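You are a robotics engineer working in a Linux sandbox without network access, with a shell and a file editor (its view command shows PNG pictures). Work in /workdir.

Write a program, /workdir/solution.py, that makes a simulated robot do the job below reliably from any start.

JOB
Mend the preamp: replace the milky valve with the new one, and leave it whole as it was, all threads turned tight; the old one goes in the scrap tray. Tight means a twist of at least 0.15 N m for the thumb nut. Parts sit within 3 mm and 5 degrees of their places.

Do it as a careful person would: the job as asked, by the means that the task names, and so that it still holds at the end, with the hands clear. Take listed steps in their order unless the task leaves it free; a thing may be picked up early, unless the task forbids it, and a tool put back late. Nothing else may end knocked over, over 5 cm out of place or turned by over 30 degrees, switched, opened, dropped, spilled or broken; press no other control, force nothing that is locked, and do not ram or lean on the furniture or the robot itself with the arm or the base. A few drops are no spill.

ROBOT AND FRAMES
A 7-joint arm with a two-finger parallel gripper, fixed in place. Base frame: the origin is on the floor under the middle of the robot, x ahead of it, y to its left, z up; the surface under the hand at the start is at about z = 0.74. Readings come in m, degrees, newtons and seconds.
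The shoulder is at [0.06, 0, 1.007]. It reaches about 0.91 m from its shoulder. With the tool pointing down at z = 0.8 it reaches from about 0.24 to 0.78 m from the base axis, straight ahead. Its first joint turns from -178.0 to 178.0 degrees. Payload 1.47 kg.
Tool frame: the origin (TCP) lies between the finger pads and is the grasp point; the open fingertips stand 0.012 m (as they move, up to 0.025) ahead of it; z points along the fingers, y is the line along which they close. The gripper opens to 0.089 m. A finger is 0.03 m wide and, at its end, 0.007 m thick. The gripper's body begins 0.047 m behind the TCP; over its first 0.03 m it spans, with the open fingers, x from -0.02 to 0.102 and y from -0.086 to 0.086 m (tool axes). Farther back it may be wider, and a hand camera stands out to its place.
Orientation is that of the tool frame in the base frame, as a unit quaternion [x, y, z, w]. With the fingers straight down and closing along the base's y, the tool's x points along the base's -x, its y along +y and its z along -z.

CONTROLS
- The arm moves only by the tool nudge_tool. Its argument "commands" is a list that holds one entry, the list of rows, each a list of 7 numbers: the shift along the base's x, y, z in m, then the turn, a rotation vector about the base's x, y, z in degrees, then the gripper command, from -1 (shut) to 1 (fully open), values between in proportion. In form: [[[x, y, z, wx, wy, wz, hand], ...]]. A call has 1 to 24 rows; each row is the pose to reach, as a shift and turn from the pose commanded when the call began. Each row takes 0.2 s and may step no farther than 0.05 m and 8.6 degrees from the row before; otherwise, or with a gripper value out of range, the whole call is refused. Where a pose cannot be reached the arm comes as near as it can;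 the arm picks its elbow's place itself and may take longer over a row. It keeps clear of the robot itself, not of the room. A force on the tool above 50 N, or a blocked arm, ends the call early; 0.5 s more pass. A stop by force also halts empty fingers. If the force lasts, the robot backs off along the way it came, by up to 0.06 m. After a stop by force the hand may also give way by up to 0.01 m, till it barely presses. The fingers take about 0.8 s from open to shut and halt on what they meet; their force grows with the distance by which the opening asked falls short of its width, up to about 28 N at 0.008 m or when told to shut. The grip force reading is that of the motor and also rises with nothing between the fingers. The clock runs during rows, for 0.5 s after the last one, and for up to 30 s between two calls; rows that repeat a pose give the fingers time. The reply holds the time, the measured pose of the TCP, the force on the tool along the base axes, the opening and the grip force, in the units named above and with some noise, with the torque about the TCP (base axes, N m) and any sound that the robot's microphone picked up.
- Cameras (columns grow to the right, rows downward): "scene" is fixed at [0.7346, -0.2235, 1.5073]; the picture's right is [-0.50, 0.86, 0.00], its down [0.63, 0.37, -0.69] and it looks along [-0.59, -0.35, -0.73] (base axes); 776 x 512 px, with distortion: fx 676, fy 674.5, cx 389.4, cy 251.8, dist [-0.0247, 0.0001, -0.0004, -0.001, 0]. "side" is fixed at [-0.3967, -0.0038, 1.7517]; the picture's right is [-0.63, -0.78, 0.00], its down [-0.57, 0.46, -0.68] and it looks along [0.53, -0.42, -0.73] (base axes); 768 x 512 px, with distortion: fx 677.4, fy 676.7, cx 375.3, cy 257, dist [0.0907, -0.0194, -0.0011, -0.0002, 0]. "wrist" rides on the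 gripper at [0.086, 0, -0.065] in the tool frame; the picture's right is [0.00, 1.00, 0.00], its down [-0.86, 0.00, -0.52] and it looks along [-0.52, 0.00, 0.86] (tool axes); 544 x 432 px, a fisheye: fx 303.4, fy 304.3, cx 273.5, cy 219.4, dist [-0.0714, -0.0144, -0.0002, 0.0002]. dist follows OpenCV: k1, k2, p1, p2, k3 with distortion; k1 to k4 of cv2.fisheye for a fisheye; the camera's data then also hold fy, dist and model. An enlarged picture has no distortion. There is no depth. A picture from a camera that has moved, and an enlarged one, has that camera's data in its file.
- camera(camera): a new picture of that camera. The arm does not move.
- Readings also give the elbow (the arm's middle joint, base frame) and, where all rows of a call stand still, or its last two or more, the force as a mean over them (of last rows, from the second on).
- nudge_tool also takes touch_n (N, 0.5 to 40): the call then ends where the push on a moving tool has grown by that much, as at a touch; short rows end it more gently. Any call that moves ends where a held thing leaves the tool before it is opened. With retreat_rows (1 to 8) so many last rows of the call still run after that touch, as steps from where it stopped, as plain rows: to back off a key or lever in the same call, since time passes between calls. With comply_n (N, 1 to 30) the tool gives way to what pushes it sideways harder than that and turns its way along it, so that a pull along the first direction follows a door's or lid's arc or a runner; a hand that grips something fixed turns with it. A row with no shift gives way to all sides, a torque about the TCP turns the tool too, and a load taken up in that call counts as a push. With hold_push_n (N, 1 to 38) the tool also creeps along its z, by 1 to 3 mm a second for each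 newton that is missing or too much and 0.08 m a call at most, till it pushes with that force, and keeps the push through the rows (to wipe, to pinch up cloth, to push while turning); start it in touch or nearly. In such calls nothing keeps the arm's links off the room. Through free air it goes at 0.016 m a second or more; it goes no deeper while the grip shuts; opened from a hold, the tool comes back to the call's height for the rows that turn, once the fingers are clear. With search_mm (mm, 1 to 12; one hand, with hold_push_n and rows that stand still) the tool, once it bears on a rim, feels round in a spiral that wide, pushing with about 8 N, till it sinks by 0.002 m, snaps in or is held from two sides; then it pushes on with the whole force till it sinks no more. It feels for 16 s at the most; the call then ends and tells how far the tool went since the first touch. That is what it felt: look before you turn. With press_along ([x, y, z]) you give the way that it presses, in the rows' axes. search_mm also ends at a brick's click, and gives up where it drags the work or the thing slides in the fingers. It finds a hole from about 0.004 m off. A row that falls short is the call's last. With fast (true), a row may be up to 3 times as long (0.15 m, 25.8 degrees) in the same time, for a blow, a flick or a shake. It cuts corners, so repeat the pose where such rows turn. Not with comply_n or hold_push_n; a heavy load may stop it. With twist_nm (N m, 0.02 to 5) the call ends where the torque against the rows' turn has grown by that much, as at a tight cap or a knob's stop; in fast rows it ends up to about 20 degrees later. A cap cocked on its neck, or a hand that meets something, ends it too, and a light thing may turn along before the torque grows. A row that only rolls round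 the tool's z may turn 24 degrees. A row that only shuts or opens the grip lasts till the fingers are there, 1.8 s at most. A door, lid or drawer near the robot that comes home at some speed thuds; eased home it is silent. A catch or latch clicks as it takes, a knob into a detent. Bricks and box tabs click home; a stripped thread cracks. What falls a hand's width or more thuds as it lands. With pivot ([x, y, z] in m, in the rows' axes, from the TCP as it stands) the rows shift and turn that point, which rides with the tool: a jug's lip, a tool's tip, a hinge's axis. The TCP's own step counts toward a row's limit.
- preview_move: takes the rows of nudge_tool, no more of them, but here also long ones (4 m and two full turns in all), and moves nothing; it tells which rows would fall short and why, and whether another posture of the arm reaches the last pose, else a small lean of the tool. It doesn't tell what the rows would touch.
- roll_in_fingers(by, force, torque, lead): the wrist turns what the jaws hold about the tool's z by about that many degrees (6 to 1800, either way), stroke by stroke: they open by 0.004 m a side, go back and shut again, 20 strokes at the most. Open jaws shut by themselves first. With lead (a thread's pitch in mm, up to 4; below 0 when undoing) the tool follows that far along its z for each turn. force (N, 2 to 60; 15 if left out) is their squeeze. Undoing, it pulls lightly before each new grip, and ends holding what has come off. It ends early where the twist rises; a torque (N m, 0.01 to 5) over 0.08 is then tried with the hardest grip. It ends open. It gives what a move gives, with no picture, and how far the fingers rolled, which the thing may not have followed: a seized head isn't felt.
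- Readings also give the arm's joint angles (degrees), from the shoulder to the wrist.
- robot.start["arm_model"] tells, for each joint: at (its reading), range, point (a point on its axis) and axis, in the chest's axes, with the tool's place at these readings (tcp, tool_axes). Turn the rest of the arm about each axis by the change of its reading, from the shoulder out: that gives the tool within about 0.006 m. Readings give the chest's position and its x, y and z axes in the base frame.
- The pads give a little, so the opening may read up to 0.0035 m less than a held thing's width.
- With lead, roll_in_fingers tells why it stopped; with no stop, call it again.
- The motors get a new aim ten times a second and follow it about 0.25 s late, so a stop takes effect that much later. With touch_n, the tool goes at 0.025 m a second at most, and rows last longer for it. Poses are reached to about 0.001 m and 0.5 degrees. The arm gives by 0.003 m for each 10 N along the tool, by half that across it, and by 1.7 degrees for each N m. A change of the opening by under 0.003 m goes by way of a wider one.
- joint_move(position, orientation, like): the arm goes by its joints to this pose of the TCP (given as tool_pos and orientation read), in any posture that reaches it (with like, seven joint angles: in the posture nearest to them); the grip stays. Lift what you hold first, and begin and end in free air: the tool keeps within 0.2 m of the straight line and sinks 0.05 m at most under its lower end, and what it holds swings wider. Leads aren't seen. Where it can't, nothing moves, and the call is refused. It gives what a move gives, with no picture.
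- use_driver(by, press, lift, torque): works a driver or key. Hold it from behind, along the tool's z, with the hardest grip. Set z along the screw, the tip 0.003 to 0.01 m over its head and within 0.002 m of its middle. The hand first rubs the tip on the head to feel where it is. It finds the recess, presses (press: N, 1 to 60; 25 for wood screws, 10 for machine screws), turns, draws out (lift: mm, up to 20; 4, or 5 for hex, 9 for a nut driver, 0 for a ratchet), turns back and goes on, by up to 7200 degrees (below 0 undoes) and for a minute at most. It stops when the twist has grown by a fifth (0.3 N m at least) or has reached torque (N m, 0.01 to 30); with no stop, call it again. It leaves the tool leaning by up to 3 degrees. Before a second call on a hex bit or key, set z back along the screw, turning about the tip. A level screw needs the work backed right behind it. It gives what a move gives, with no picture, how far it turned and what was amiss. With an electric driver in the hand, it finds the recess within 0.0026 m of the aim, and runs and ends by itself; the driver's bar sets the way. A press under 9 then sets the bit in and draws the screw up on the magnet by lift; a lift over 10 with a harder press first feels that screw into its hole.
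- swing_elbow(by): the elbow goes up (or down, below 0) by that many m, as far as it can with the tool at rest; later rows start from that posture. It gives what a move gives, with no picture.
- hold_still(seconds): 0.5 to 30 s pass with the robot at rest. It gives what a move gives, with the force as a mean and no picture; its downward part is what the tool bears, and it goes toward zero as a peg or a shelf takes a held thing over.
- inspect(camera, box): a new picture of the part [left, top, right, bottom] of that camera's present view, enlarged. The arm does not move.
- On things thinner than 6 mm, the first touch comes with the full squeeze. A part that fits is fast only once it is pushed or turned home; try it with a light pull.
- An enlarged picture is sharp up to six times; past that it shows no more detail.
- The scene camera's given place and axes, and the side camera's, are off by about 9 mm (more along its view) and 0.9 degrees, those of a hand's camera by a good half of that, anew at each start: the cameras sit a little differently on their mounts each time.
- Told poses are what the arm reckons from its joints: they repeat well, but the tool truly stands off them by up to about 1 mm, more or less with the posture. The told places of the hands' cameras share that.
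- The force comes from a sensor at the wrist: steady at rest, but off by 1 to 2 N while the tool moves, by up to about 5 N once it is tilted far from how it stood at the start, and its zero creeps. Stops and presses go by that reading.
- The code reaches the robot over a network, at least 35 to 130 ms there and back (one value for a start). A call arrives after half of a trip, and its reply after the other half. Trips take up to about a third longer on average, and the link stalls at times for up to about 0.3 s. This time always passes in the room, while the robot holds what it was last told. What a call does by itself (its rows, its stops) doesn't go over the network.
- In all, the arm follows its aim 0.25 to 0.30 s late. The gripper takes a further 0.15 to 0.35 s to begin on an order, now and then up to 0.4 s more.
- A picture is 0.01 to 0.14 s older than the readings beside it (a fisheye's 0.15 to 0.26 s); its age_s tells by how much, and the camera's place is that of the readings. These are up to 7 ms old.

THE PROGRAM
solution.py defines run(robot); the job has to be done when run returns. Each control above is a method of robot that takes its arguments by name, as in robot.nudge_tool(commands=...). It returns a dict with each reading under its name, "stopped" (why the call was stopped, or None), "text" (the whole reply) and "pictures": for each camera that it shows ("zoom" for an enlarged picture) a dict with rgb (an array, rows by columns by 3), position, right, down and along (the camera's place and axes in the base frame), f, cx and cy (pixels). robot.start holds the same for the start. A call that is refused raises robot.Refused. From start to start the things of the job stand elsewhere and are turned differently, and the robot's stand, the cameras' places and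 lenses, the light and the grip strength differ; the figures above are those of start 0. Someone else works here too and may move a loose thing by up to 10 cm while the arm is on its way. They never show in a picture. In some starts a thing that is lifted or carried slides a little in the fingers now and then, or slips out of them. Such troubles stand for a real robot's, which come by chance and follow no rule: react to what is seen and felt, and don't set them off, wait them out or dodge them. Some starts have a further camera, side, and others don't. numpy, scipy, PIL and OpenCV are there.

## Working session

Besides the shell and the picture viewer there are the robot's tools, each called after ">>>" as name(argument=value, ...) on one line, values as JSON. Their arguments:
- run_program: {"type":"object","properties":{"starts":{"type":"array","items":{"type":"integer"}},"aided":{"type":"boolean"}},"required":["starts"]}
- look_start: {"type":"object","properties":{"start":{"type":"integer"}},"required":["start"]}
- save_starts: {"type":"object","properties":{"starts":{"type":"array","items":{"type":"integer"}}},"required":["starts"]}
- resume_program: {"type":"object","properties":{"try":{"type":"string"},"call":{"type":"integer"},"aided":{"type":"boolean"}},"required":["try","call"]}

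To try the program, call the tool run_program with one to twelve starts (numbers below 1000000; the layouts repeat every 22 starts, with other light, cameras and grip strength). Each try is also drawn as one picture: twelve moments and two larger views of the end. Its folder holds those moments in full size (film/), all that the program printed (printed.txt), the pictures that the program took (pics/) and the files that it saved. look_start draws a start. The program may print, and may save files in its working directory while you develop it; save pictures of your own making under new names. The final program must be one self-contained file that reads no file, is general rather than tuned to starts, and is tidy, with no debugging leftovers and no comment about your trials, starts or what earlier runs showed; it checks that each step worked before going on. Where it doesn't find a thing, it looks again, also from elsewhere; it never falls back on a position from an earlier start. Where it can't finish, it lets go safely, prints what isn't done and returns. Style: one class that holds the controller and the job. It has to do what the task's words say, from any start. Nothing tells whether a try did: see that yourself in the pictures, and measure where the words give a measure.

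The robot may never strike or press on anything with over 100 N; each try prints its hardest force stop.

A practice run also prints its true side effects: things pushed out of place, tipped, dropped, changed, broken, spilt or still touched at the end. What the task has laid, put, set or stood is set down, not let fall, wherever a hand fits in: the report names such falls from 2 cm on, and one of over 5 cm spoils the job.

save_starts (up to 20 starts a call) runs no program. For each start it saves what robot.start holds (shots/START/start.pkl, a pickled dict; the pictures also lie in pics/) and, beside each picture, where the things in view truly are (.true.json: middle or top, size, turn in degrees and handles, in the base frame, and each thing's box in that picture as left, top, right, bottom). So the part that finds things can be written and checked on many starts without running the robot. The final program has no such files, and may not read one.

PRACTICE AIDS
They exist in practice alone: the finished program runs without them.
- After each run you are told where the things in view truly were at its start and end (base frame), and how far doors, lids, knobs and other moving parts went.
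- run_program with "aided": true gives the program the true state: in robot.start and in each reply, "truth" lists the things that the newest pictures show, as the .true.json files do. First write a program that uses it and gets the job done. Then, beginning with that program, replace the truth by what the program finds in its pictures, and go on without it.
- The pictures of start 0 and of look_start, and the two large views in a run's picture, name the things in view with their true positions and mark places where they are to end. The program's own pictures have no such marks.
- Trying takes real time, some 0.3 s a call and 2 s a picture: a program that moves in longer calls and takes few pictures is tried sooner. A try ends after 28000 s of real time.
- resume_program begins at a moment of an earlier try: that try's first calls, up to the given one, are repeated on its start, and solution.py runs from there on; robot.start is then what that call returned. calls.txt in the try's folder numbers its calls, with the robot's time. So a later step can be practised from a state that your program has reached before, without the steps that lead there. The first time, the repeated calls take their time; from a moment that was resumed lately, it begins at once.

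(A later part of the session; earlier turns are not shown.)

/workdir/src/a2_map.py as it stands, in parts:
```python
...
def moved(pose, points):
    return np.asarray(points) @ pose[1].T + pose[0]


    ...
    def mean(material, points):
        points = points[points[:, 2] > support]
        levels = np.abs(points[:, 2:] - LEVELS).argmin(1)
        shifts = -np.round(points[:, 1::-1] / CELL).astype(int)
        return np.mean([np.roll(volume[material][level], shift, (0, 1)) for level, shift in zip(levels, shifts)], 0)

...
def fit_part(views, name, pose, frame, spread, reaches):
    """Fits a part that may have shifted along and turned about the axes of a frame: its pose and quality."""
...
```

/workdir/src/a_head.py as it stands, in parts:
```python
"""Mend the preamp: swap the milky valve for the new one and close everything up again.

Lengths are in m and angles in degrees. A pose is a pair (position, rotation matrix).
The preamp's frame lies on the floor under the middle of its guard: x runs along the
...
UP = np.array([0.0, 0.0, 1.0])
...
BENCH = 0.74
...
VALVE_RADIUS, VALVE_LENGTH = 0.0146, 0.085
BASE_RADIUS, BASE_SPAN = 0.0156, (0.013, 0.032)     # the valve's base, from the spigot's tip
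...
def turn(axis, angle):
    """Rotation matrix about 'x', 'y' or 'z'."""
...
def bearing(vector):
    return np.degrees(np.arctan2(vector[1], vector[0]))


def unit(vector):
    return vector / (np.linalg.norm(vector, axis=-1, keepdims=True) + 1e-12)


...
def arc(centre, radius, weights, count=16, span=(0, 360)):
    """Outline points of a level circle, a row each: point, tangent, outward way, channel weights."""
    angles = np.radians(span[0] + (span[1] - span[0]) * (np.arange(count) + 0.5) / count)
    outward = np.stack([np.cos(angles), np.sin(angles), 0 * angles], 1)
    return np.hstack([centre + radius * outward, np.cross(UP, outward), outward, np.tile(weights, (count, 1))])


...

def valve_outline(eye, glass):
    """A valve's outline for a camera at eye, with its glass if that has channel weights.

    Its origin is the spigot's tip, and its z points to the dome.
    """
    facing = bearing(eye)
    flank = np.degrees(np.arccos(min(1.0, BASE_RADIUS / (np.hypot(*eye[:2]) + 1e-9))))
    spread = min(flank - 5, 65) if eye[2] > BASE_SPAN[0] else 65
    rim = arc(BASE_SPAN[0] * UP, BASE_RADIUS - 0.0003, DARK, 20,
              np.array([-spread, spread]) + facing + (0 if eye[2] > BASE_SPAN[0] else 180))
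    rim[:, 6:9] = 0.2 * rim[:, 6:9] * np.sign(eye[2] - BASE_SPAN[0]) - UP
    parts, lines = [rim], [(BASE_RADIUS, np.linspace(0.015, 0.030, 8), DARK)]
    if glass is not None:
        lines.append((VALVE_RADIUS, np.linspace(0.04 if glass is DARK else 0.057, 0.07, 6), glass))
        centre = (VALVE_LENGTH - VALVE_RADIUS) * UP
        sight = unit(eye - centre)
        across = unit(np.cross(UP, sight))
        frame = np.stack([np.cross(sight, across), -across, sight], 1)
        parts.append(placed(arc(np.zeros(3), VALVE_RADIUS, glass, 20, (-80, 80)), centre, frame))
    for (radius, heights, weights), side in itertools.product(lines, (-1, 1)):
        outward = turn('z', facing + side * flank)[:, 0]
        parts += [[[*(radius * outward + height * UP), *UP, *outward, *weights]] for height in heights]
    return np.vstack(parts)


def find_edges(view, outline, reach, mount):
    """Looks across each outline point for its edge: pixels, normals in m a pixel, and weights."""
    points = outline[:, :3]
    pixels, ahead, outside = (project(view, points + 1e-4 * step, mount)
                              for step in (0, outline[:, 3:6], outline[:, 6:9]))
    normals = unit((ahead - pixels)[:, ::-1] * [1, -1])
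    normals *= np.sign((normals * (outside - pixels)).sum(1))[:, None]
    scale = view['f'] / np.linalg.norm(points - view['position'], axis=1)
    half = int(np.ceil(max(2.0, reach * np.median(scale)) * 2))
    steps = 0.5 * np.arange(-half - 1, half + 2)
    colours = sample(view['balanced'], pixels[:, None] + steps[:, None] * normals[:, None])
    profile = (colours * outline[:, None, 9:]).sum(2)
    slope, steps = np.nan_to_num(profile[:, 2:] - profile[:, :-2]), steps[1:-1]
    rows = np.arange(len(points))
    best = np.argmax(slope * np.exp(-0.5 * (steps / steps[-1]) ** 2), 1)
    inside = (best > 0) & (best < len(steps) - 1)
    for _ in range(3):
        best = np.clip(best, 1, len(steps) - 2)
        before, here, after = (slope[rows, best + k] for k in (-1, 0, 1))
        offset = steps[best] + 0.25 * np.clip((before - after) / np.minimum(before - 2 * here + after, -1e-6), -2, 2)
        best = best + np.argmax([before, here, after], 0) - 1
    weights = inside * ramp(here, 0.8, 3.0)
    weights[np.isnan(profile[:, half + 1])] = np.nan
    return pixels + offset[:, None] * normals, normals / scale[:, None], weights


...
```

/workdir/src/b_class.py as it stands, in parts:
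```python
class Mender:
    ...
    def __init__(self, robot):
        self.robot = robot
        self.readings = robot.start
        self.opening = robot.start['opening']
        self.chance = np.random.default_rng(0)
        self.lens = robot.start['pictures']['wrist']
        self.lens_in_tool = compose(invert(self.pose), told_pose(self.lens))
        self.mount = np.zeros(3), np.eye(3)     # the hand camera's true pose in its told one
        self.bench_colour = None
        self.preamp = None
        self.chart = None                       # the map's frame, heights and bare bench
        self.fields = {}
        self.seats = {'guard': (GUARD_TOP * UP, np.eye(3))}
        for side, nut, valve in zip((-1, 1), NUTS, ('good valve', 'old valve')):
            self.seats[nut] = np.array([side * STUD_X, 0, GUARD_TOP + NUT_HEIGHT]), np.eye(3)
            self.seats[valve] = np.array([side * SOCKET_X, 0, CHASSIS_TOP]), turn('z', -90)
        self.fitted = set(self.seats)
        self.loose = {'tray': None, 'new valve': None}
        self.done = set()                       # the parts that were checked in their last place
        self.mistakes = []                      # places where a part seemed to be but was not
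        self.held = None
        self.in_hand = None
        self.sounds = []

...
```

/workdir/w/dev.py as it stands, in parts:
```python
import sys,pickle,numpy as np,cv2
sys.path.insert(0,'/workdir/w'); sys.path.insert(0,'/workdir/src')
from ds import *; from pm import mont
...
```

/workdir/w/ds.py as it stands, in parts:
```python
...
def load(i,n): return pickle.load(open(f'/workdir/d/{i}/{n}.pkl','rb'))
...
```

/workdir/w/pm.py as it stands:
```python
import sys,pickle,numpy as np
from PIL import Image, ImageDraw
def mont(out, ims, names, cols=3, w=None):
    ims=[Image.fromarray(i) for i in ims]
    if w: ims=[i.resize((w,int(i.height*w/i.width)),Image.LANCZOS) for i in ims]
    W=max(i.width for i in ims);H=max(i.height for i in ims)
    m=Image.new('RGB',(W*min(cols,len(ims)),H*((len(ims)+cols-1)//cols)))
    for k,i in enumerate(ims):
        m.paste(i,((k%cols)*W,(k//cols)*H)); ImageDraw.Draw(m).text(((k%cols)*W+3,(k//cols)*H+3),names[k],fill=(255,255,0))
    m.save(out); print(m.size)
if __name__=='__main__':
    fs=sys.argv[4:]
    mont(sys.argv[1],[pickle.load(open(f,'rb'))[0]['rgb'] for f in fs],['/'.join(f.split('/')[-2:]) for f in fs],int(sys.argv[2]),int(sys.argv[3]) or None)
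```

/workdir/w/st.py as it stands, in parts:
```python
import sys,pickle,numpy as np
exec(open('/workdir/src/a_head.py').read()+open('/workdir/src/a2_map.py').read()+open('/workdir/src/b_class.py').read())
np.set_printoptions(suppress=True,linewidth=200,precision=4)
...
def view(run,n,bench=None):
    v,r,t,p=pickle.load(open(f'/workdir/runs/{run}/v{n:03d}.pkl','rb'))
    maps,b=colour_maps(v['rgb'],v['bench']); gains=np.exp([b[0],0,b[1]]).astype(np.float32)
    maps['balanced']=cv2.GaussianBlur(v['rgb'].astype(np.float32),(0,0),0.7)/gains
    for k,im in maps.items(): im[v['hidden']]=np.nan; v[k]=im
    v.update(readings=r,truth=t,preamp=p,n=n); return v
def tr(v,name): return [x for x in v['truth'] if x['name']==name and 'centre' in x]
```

```bash
cd /workdir; cat > /tmp/t8.py <<'E'
import sys,glob,re; sys.path.insert(0,'/workdir/w')
import st
from st import *
D=[]
for f in sorted(glob.glob('/workdir/runs/02[02]_start*/f*_*valve.pkl')):
    run=f.split('/')[-2]; name,vs,pose,a,p,q=pickle.load(open(f,'rb'))
    if q<.6 or name=='old valve' or len(vs)>1: continue
    v=view(run,vs[-1]); ts=tr(v,'new valve')+tr(v,'milky valve')
    if not ts: continue
    t=min(ts,key=lambda t:np.linalg.norm(moved(p,.0425*UP)-t['centre']))
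    if t['tilt']>0 or np.linalg.norm(moved(p,.0425*UP)-t['centre'])>.006: continue
    for k in ('wood','brass','red','teal','dark','white','light'): del v[k]
    D.append((name,v,np.array(t['centre']),a,p))
src=open('/workdir/src/a_head.py').read(); fn=src[src.index('def valve_outline'):src.index('def find_edges')]
for dr,dd,dR in [(0,0,0),(.0005,.0005,0),(.0005,.0005,-.0002),(.001,.001,0),(.001,.001,-.0002),(.0005,.001,-.0002),(.001,.0005,-.0002)]:
    exec(fn.replace('arc(BASE_SPAN[0] * UP',f'arc((BASE_SPAN[0]+{dr}) * UP').replace('(VALVE_LENGTH - VALVE_RADIUS)',f'(VALVE_LENGTH+{dd} - VALVE_RADIUS)').replace('[(BASE_RADIUS, np',f'[(BASE_RADIUS+{dR}, np').replace('append((VALVE_RADIUS,',f'append((VALVE_RADIUS+{dR},'),st.__dict__)
    R={}
    for name,v,c,a,p in D:
        P=(c-.0421*UP,turn('z',bearing(p[1][:,0])))
        if name=='new valve': P[0][2]=BENCH
        p2,q=fit_part([v],name,P,*a); e=p2[0]-P[0]; u=unit((v['position']-c)*[1,1,0])
        R.setdefault(name,[]).append((e@u*1e3,e[2]*1e3,q,np.degrees(p2[1][:,2]@u)))
    print(dr,dd,dR,*[f'{k} n{len(x)} toward,z,q,lean {np.mean(x,0).round(2)} sd {np.std(x,0).round(2)}' for k,x in R.items()])
E
python /tmp/t8.py
```

```text
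0 0 0 new valve n50 toward,z,q,lean [0.01 0.31 0.91 0.  ] sd [0.68 0.37 0.05 0.  ] held valve n19 toward,z,q,lean [ 1.23  1.8   0.95 -0.98] sd [1.13 0.71 0.05 0.59]
0.0005 0.0005 0 new valve n50 toward,z,q,lean [0.18 0.14 0.91 0.  ] sd [0.68 0.37 0.06 0.  ] held valve n19 toward,z,q,lean [ 1.4   1.5   0.95 -1.09] sd [1.09 0.69 0.06 0.57]
0.0005 0.0005 -0.0002 new valve n50 toward,z,q,lean [0.27 0.23 0.91 0.  ] sd [0.7  0.37 0.05 0.  ] held valve n19 toward,z,q,lean [ 1.82  2.09  0.93 -1.19] sd [1.47 1.04 0.06 0.78]
0.001 0.001 0 new valve n50 toward,z,q,lean [ 0.35 -0.04  0.91  0.  ] sd [0.69 0.36 0.06 0.  ] held valve n19 toward,z,q,lean [ 1.57  1.21  0.94 -1.19] sd [1.07 0.69 0.06 0.54]
0.001 0.001 -0.0002 new valve n50 toward,z,q,lean [0.44 0.05 0.9  0.  ] sd [0.71 0.36 0.06 0.  ] held valve n19 toward,z,q,lean [ 2.12  1.97  0.95 -1.36] sd [1.35 0.98 0.05 0.69]
0.0005 0.001 -0.0002 new valve n50 toward,z,q,lean [ 0.23 -0.04  0.9   0.  ] sd [0.7  0.34 0.06 0.  ] held valve n19 toward,z,q,lean [ 1.82  2.09  0.93 -1.19] sd [1.47 1.04 0.06 0.78]
0.001 0.0005 -0.0002 new valve n50 toward,z,q,lean [0.48 0.3  0.9  0.  ] sd [0.72 0.37 0.06 0.  ] held valve n19 toward,z,q,lean [ 2.12  1.97  0.95 -1.36] sd [1.35 0.98 0.05 0.69]
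```

```bash
cd /workdir && wc -l src/*.py && cat mk.sh && cat src/a_head.py
```

```text
  268 src/a2_map.py
  474 src/a_head.py
  843 src/b_class.py
   17 src/x_hand.py
   28 src/x_tight.py
  111 src/z_dev.py
 1741 total
#!/bin/bash
cd /workdir; cat src/a_head.py src/a2_map.py src/b_class.py > solution.py
for f in "$@"; do cat src/$f.py >> solution.py; done
python -m py_compile solution.py && (python -m pyflakes solution.py 2>/dev/null | head; wc -l solution.py)
"""Mend the preamp: swap the milky valve for the new one and close everything up again.

Lengths are in m and angles in degrees. A pose is a pair (position, rotation matrix).
The preamp's frame lies on the floor under the middle of its guard: x runs along the
guard, y from the preamp's front to its back.
"""
import itertools

import cv2
import numpy as np
from scipy import ndimage
from scipy.spatial.transform import Rotation

# The robot.
SHOULDER = np.array([0.06, 0.0, 1.007])
FULL_OPENING = 0.089
FINGERTIP, PAD = 0.0247, 0.0127     # ahead of the TCP, with the fingers nearly shut
# A finger's sections: where each begins and ends, back from the tip, and how thick it is there.
FINGER = (((0, 0.016), (0.008, 0.008)), ((0.016, 0.04), (0.015, 0.016)), ((0.04, 0.082), (0.018, 0.054)))
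WRIST_REACH = 0.638         # from the shoulder to the wrist joint
ROLL_LIMIT = 163.0          # of the last joint
CRUISE = 1.16               # a height of the TCP that clears everything on the bench
FINGERS_DOWN = np.diag([-1.0, 1.0, -1.0])
UP = np.array([0.0, 0.0, 1.0])

# The parts.
NUTS = ('left nut', 'right nut')
BENCH = 0.74
CHASSIS_TOP = BENCH + 0.046
SOCKET_TOP = BENCH + 0.059
GUARD_TOP = BENCH + 0.144
STUD_TOP = BENCH + 0.154
STUD_X, SOCKET_X = 0.068, 0.026
GUARD_HALF, GUARD_HEIGHT = (0.08, 0.026), 0.049
NUT_RADIUS, NUT_HEIGHT, THREAD_PITCH = 0.0121, 0.016, 0.0008
VALVE_RADIUS, VALVE_LENGTH = 0.0146, 0.085
BASE_RADIUS, BASE_SPAN = 0.0156, (0.013, 0.032)     # the valve's base, from the spigot's tip
STRIPE_RADIUS, STRIPE_SPAN = 0.0159, (0.017, 0.028)
LYING = 91.5                # the lean of a valve that lies on its side
TRAY_HALF, TRAY_HEIGHT, TRAY_FLOOR = (0.0425, 0.0625), 0.028, 0.004
TIGHT, WELL_TIGHT = 0.15, 0.24      # N m: what is asked, and what is aimed for

# The work.
NUT_GRIP, VALVE_GRIP = 0.0115, 0.069    # the TCP over a nut's top, and over a valve's tip
STROKE = 324.0              # of the wrist on a thread
MOST_SETBACKS = 14
HOVER = 0.06                # from where a part is looked at before it is gripped
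# Where the hand camera surveys the bench from, in the preamp's frame: x, y, heading and pitch.
SURVEY = ((-0.3, -0.08, 0, 0), (-0.05, -0.08, 0, 0), (0.2, -0.08, 0, 0),
          (0.3, 0.12, 270, 20), (0.05, 0.15, 270, 20), (-0.2, 0.15, 270, 20),
          (-0.1, -0.08, 180, 0), (0.2, -0.1, 180, 0), (0.42, -0.1, 180, 0))

# The map of the bench: its cell size and its extent in the preamp's frame.
CELL = 0.004
MAP_LOW, MAP_HIGH = np.array([-0.48, -0.36]), np.array([0.48, 0.36])
LEVELS = BENCH + 0.006 + 0.008 * np.arange(36)

# Channel weights that make an outline a rising edge, going from the part outward.
DARK = np.array([1.0, 1.0, 1.0]) / 3
BRASS = np.array([-0.5, -0.5, 1.0])
MILKY = np.array([0.4, 0.4, -1.1])
TEAL = np.array([1.0, -0.5, -0.5])
RED = np.array([-0.4, 1.0, 0.0])


def require(condition, setback):
    """A setback ends the present attempt at a step."""
    if not condition:
        raise RuntimeError(setback)


def turn(axis, angle):
    """Rotation matrix about 'x', 'y' or 'z'."""
    c, s = np.cos(np.radians(angle)), np.sin(np.radians(angle))
    rows = {'x': [[1, 0, 0], [0, c, -s], [0, s, c]],
            'y': [[c, 0, s], [0, 1, 0], [-s, 0, c]],
            'z': [[c, -s, 0], [s, c, 0], [0, 0, 1]]}
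    return np.array(rows[axis])


def wrap(angle):
    return (angle + 180) % 360 - 180


def bearing(vector):
    return np.degrees(np.arctan2(vector[1], vector[0]))


def unit(vector):
    return vector / (np.linalg.norm(vector, axis=-1, keepdims=True) + 1e-12)


def ramp(value, zero, one):
    return np.clip((value - zero) / (one - zero), 0, 1)


def tool_down(heading, pitch=0.0):
    """The fingers down and the hand camera looking along heading; a pitch raises the camera."""
    return turn('z', heading) @ turn('y', pitch) @ FINGERS_DOWN


def heading_of(rotation):
    return bearing(rotation[:, 1]) - 90


def compose(outer, inner):
    return outer[0] + outer[1] @ inner[0], outer[1] @ inner[1]


def invert(pose):
    return -pose[1].T @ pose[0], pose[1].T


def raised(pose, height):
    return pose[0] + height * UP, pose[1]


def turned(pose, angle):
    """A pose turned about its own z."""
    return pose[0], pose[1] @ turn('z', angle)


def leaning(rotation, angle):
    """The rotation after the smallest turn that leaves its z so far from upright."""
    axis = unit(np.cross(rotation[:, 2], UP))
    return Rotation.from_rotvec(axis * (lean(rotation) - angle), degrees=True).as_matrix() @ rotation


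def lean(rotation):
    """How far the z of a rotation is from upright."""
    return np.degrees(np.arccos(np.clip(rotation[2, 2], -1, 1)))


def tilt_of(tool):
    """How far the fingers of a tool pose are from pointing straight down."""
    return lean(tool[1] @ FINGERS_DOWN)


def arm_posture(positions, rotations):
    """With the elbow up: the wrist's distance from the shoulder, and the angles of the last three joints."""
    along = rotations[..., 2]
    flange = positions - 0.247 * along - SHOULDER
    offset = unit(flange * [1, 1, 0])
    for _ in range(5):
        wrist = flange - 0.076 * offset
        distance, outward = np.linalg.norm(wrist, axis=-1), unit(wrist * [1, 1, 0])
        slope = np.arcsin(wrist[..., 2] / distance) - 0.2225 - np.arccos(
            np.clip((distance ** 2 + 0.351 ** 2 - 0.298 ** 2) / (2 * 0.351 * distance), -1, 1))
        forearm = np.cos(slope)[..., None] * outward + np.sin(slope)[..., None] * UP
        cosine = (forearm * along).sum(-1)
        offset = unit(forearm - cosine[..., None] * along)
    swivel = np.arccos(np.clip((unit(np.cross(forearm, along)) * np.cross(UP, outward)).sum(-1), -1, 1))
    roll = np.arctan2(-(offset * rotations[..., 1]).sum(-1), (offset * rotations[..., 0]).sum(-1))
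    return distance, *np.degrees([swivel, np.arccos(np.clip(cosine, -1, 1)), roll])


def roll_for(tool):
    return arm_posture(*tool)[3]


def reachable(positions, rotations):
    """Whether the arm takes these poses with its wrist well away from its limits."""
    distance, swivel, bend, roll = arm_posture(positions, rotations)
    return (distance < WRIST_REACH) & (distance > 0.26) & (swivel < 70) & (bend > 14) & (np.abs(roll) < ROLL_LIMIT)


def within_reach(pose):
    """The pose, drawn toward the shoulder as far as the arm's length asks for."""
    position, rotation = pose
    inward = unit((SHOULDER - position) * [1, 1, 0])
    for _ in range(4):
        position = position + inward * max(0.0, arm_posture(position, rotation)[0] - WRIST_REACH)
    return position, rotation


def box_points(low, high, spacing):
    """Points on the faces of a box."""
    ticks = [np.linspace(a, b, max(2, int(np.ceil((b - a) / spacing)) + 1)) for a, b in zip(low, high)]
    points = np.array(list(itertools.product(*ticks)))
    return points[(np.isclose(points, low) | np.isclose(points, high)).any(1)]


def finger_sections(opening):
    """Points on each section of the two fingers, in the tool frame."""
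    tip = FINGERTIP - 0.0127 * ramp(opening, 0.04, FULL_OPENING) ** 2
    sections = []
    for (ends, thickness), side in itertools.product(FINGER, (-1, 1)):
        x, y, back = box_points((-0.015, 0, ends[0]), (0.015, thickness[1], ends[1]), 0.01).T
        y = y * np.interp(back, ends, thickness) / thickness[1]
        sections.append(np.stack([x, side * (opening / 2 + y), tip - back], 1))
    return sections


def hand_points(opening):
    """Points on the fingers, the hand, its camera and the wrist, in the tool frame."""
    return np.vstack([*finger_sections(opening),
                      box_points((-0.022, -0.07, -0.077), (0.022, 0.07, -0.047), 0.016),
                      box_points((-0.04, -0.06, -0.1), (0.04, 0.06, -0.077), 0.024),
                      box_points((0.04, -0.022, -0.12), (0.104, 0.022, -0.047), 0.016),
                      box_points((-0.06, -0.06, -0.29), (0.06, 0.06, -0.1), 0.032)])


def project(view, points, mount=None):
    """Pixels of base-frame points; mount is a further shift and turn of the camera."""
    local = (np.asarray(points) - view['position']) @ view['axes']
    if mount is not None:
        local = (local - mount[:3]) @ Rotation.from_rotvec(mount[3:]).as_matrix()
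    x, y, z = local[..., 0], local[..., 1], local[..., 2]
    k = view.get('dist', np.zeros(4))
    if view.get('model') == 'fisheye':
        radius = np.hypot(x, y) + 1e-12
        angle = np.arctan2(radius, z)
        scale = np.where(angle < 1.2, angle * np.polyval([*k[3::-1], 1], angle ** 2), 9) / radius
    else:
        z = np.maximum(z, 1e-6)
        scale = np.polyval([k[1], k[0], 1], np.minimum((x * x + y * y) / (z * z), 1)) / z
    return np.stack([view['cx'] + view['f'] * x * scale,
                     view['cy'] + view.get('fy', view['f']) * y * scale], -1)


def sample(image, pixels):
    """Image values at an array of pixels; NaN outside the image."""
    grid = np.clip(pixels.reshape(-1, pixels.shape[-2], 2), -9, 9999).astype(np.float32)
    values = cv2.remap(image, grid, None, cv2.INTER_LINEAR, borderValue=(np.nan,) * 4)
    return values.reshape(pixels.shape[:-1] + image.shape[2:])


def colour_maps(rgb, bench=None):
    """Soft maps of the materials in a picture, judged against the colour of the bench.

    Returns the maps and the bench's two log colour ratios, which are found unless given.
    """
    logs = np.log(cv2.GaussianBlur(rgb.astype(np.float32), (0, 0), 0.9) + 4)
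    red, blue, light = logs[..., 0] - logs[..., 1], logs[..., 2] - logs[..., 1], logs.mean(2)
    bright = light >= np.percentile(light, 50)
    if bench is None:
        woody = bright & (red > 0.05) & (red < -0.85 * blue) & (blue < -0.2) & (blue > -0.9)
        bench = np.median([red[woody], blue[woody]], 1) if woody.any() else np.array([0.2, -0.4])
    red, blue = red - float(bench[0]), blue - float(bench[1])
    tint = ramp(np.abs(red + 0.4 * blue), 0.085, 0.05) * ramp(blue, 0.15, 0.08) * ramp(blue, -0.32, -0.22)
    lit = bright & (tint > 0.5)
    light = light - float(np.median(light[lit] if lit.any() else light[bright]))
    teal = ramp(red, -0.19, -0.25) * ramp(light, -2.2, -1.7) * ramp(blue, 0.55, 0.45)
    maps = {'wood': tint * ramp(light, -1.0, -0.7),
            'brass': ramp(blue, -0.25, -0.45) * ramp(red, 0.45, 0.3),
            'red': ramp(red, 0.35, 0.55),
            'teal': teal,
            'dark': ramp(light, -0.6, -1.1) * ramp(red, 0.3, 0.15) * ramp(blue, -0.35, -0.2) * (1 - teal),
            'white': ramp(blue, 0.12, 0.2) * ramp(light, -0.75, -0.4) * ramp(np.abs(red + 0.12), 0.12, 0.08),
            'light': light}
    return maps, bench


def told_pose(picture):
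    return np.array(picture['position']), np.stack([picture['right'], picture['down'], picture['along']], 1)


def make_view(picture, mount, bench, screens=()):
    """A picture with its camera's true pose and its material maps; clouds of points screen parts of it."""
    view = dict(picture, told=told_pose(picture))
    view['position'], view['axes'] = compose(view['told'], mount)
    maps, view['bench'] = colour_maps(picture['rgb'], bench)
    gains = np.exp([view['bench'][0], 0, view['bench'][1]]).astype(np.float32)
    maps['balanced'] = cv2.GaussianBlur(picture['rgb'].astype(np.float32), (0, 0), 0.7) / gains
    hidden = np.zeros(picture['rgb'].shape[:2], np.uint8)
    if picture.get('model') == 'fisheye':
        hidden = 1 - cv2.circle(hidden, (int(picture['cx']), int(picture['cy'])), int(0.88 * picture['f']), 1, -1)
    for cloud in screens:
        cv2.fillConvexPoly(hidden, cv2.convexHull(project(view, cloud).astype(np.int32)), 1)
    for name, image in maps.items():
        image[hidden > 0] = np.nan
        view[name] = image
    return view


def plane(centre, yaw, low, high, cell, z):
    """A level grid of base-frame points; columns run along the turned x, rows along y."""
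    x, y = np.meshgrid(np.arange(low[0], high[0] + 1e-9, cell), np.arange(low[1], high[1] + 1e-9, cell))
    return np.dstack([x, y, 0 * x]) @ turn('z', yaw).T + [centre[0], centre[1], z]


def seen(views, material, points):
    """For each view, how much the points look like a material; NaN where they are not in sight."""
    return np.stack([sample(view[material], project(view, points)) for view in views])


def agreed(values, share):
    """The value that lies a share of the way up among the views that see a point."""
    count = np.isfinite(values).sum(0)
    rank = (share * np.maximum(count - 1, 0) + 0.5).astype(int)
    return np.nan_to_num(np.take_along_axis(np.sort(values, 0), rank[None], 0)[0])


def patch(cell, yaw, half, centre=(0, 0), rounding=0.0, rim=0.0):
    """An averaging kernel over a turned, rounded rectangle, or over a rim of that width round it."""
    reach = int(np.hypot(abs(centre[0]) + half[0], abs(centre[1]) + half[1]) / cell + rim / cell) + 2
    local = plane((0, 0), -yaw, [-reach * cell] * 2, [reach * cell] * 2, cell, 0)[..., :2]
    beyond = np.abs(local - centre) - half + rounding
    distance = np.linalg.norm(np.maximum(beyond, 0), axis=2) + np.minimum(beyond.max(2), 0) - rounding
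    kernel = ramp(distance, rim + cell / 2, rim - cell / 2)
    if rim:
        kernel = kernel - ramp(distance, cell / 2, -cell / 2)
    return (kernel / kernel.sum()).astype(np.float32)


def average(image, kernel):
    return cv2.filter2D(image.astype(np.float32), -1, kernel, borderType=cv2.BORDER_CONSTANT)


def peaks(score, count, apart):
    """The rows and columns of the highest peaks of a score map, some cells apart."""
    score = score.astype(np.float32)
    found = []
    for _ in range(count):
        row, column = np.unravel_index(np.argmax(score), score.shape)
        found.append((row, column))
        cv2.circle(score, (int(column), int(row)), int(apart), -9.0, -1)
    return found


def arc(centre, radius, weights, count=16, span=(0, 360)):
    """Outline points of a level circle, a row each: point, tangent, outward way, channel weights."""
    angles = np.radians(span[0] + (span[1] - span[0]) * (np.arange(count) + 0.5) / count)
    outward = np.stack([np.cos(angles), np.sin(angles), 0 * angles], 1)
    return np.hstack([centre + radius * outward, np.cross(UP, outward), outward, np.tile(weights, (count, 1))])


def rectangle(centre, half, weights, counts):
    """Outline points of a level rectangle, with so many on each side along x and along y."""
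    rows = []
    for along, side in itertools.product((0, 1), (-1, 1)):
        tangent, outward = np.eye(3)[along], side * np.eye(3)[1 - along]
        for share in (np.arange(counts[along]) + 0.5) / counts[along] * 1.8 - 0.9:
            point = centre + share * half[along] * tangent + half[1 - along] * outward
            rows.append([*point, *tangent, *outward, *weights])
    return np.array(rows)


def placed(outline, position, rotation):
    """An outline moved from its part's frame into the base frame."""
    vectors = outline[:, :9].reshape(-1, 3) @ rotation.T
    return np.hstack([vectors.reshape(-1, 9) + [*position, *[0] * 6], outline[:, 9:]])


def nut_outline(eye, bore, weights):
    """A nut's top face, which is its origin, for a camera at eye: the far rim and the bore."""
    away = bearing(-eye)
    rim = arc(np.zeros(3), NUT_RADIUS, weights, 16, (away - 70, away + 70))
    return np.vstack([rim, arc(np.zeros(3), 0.0026, DARK, 24)]) if bore else rim


def guard_outline(slots):
    """The guard's top plate, whose middle is its origin: its rim and, if asked, its slots."""
    return np.vstack([rectangle(np.zeros(3), np.subtract(GUARD_HALF, 0.0002), DARK, (16, 6))]
                     + slots * [rectangle(np.array([x, 0, 0]), (0.0019, 0.0169), DARK, (1, 2))
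                                for x in np.linspace(-0.045, 0.045, 10)])


def chassis_outline(eye):
    """Those upper edges of the chassis that stand out against the bench, in the preamp's frame."""
    outline = rectangle(np.array([0, 0.02375, CHASSIS_TOP - 0.003]), (0.094, 0.05905), TEAL, (24, 16))
    outline = outline[((eye - outline[:, :3]) * outline[:, 6:9]).sum(1) < -0.004]
    for low, high in (((-0.083, -0.029, GUARD_TOP - GUARD_HEIGHT), (0.083, 0.029, GUARD_TOP + NUT_HEIGHT)),
                      ((-0.077, 0.04, CHASSIS_TOP), (-0.013, 0.078, CHASSIS_TOP + 0.049)),
                      ((0.035, 0.047, CHASSIS_TOP), (0.065, 0.078, CHASSIS_TOP + 0.043))):
        crossings = (np.array([low, high]) - eye)[:, None] / (outline[:, :3] - eye)
        outline = outline[crossings.min(0).max(1) > crossings.max(0).min(1)]
    return outline


def tray_outline(eye):
    """The tray against the bench: its foot on the near sides, its wider rim on the others."""
    foot = rectangle(np.zeros(3), np.subtract(TRAY_HALF, 0.0025), RED, (10, 14))
    rim = rectangle(TRAY_HEIGHT * UP, np.subtract(TRAY_HALF, 0.0007), RED, (10, 14))
    return np.where(((eye - foot[:, :3]) * foot[:, 6:9]).sum(1, keepdims=True) > 0.02, foot, rim)


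def socket_outline(eye, holes):
    """A socket's top face, which is its origin: its far rim and, if asked, its eight pin holes."""
    away = bearing(-eye)
    pins = [arc(turn('z', angle) @ [0.00873, 0, 0], 0.0014, DARK, 6) for angle in np.arange(22.5, 360, 45)]
    return np.vstack([arc(np.zeros(3), 0.018, -DARK, 24, (away - 80, away + 80))] + holes * pins)


def valve_outline(eye, glass):
    """A valve's outline for a camera at eye, with its glass if that has channel weights.

    Its origin is the spigot's tip, and its z points to the dome.
    """
    facing = bearing(eye)
    flank = np.degrees(np.arccos(min(1.0, BASE_RADIUS / (np.hypot(*eye[:2]) + 1e-9))))
    spread = min(flank - 5, 65) if eye[2] > BASE_SPAN[0] else 65
    rim = arc(BASE_SPAN[0] * UP, BASE_RADIUS - 0.0003, DARK, 20,
              np.array([-spread, spread]) + facing + (0 if eye[2] > BASE_SPAN[0] else 180))
    rim[:, 6:9] = 0.2 * rim[:, 6:9] * np.sign(eye[2] - BASE_SPAN[0]) - UP
    parts, lines = [rim], [(BASE_RADIUS, np.linspace(0.015, 0.030, 8), DARK)]
    if glass is not None:
        lines.append((VALVE_RADIUS, np.linspace(0.04 if glass is DARK else 0.057, 0.07, 6), glass))
        centre = (VALVE_LENGTH - VALVE_RADIUS) * UP
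        sight = unit(eye - centre)
        across = unit(np.cross(UP, sight))
        frame = np.stack([np.cross(sight, across), -across, sight], 1)
        parts.append(placed(arc(np.zeros(3), VALVE_RADIUS, glass, 20, (-80, 80)), centre, frame))
    for (radius, heights, weights), side in itertools.product(lines, (-1, 1)):
        outward = turn('z', facing + side * flank)[:, 0]
        parts += [[[*(radius * outward + height * UP), *UP, *outward, *weights]] for height in heights]
    return np.vstack(parts)


def find_edges(view, outline, reach, mount):
    """Looks across each outline point for its edge: pixels, normals in m a pixel, and weights."""
    points = outline[:, :3]
    pixels, ahead, outside = (project(view, points + 1e-4 * step, mount)
                              for step in (0, outline[:, 3:6], outline[:, 6:9]))
    normals = unit((ahead - pixels)[:, ::-1] * [1, -1])
    normals *= np.sign((normals * (outside - pixels)).sum(1))[:, None]
    scale = view['f'] / np.linalg.norm(points - view['position'], axis=1)
    half = int(np.ceil(max(2.0, reach * np.median(scale)) * 2))
    steps = 0.5 * np.arange(-half - 1, half + 2)
    colours = sample(view['balanced'], pixels[:, None] + steps[:, None] * normals[:, None])
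    profile = (colours * outline[:, None, 9:]).sum(2)
    slope, steps = np.nan_to_num(profile[:, 2:] - profile[:, :-2]), steps[1:-1]
    rows = np.arange(len(points))
    best = np.argmax(slope * np.exp(-0.5 * (steps / steps[-1]) ** 2), 1)
    inside = (best > 0) & (best < len(steps) - 1)
    for _ in range(3):
        best = np.clip(best, 1, len(steps) - 2)
        before, here, after = (slope[rows, best + k] for k in (-1, 0, 1))
        offset = steps[best] + 0.25 * np.clip((before - after) / np.minimum(before - 2 * here + after, -1e-6), -2, 2)
        best = best + np.argmax([before, here, after], 0) - 1
    weights = inside * ramp(here, 0.8, 3.0)
    weights[np.isnan(profile[:, half + 1])] = np.nan
    return pixels + offset[:, None] * normals, normals / scale[:, None], weights


def fit_outline(views, outline, pose, spread, reaches, calibrate=False):
    """Fits a part's outline to the edges in some views.

    spread gives the expected errors of the pose: shifts along and turns about the part's axes.
    Returns the pose, the share of the outline that lies on edges and, if asked, the camera's mount.
    """
    scales = np.array([*spread[:3], *np.radians(spread[3:])] + calibrate * ([0.01] * 3 + [0.015] * 3))

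    def unpack(state):
        change = state * scales
        rotation = pose[1] @ Rotation.from_rotvec(change[3:6]).as_matrix()
        return pose[0] + pose[1] @ change[:3], rotation, change[6:] if calibrate else None

    def misses(state):
        position, rotation, mount = unpack(state)
        return np.concatenate([
            ((project(view, shape[:, :3] @ rotation.T + position, mount) - pixels) * normals).sum(1)
            for view, shape, pixels, normals, _ in matches])

    state = np.zeros(len(scales))
    for reach in reaches:
        position, rotation, mount = unpack(state)
        shapes = [(view, outline((view['position'] - position) @ rotation)) for view in views]
        matches = [(view, shape, *find_edges(view, placed(shape, position, rotation), reach, mount))
                   for view, shape in shapes if len(shape)]
        if not matches:
            return pose, 0.0, mount
        weights = np.concatenate([match[4] for match in matches])
        noise = max(reach / 4, 0.0002)
        for _ in range(3):
            miss = misses(state)
            slopes = np.stack([(misses(state + step) - miss) / 1e-3 for step in 1e-3 * np.eye(len(state))], 1)
            trust = np.nan_to_num(weights) / (noise ** 2 + miss ** 2) / 4
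            state = state - np.linalg.solve(slopes.T @ (slopes * trust[:, None]) + np.eye(len(state)),
                                            slopes.T @ (trust * miss) + state)
    in_sight = np.isfinite(weights)
    on_edge = np.nan_to_num(weights) * (np.abs(misses(state)) < 0.7 * reaches[-1])
    position, rotation, mount = unpack(state)
    return (position, rotation), on_edge.sum() / max(in_sight.sum(), len(weights) / 3), mount
```

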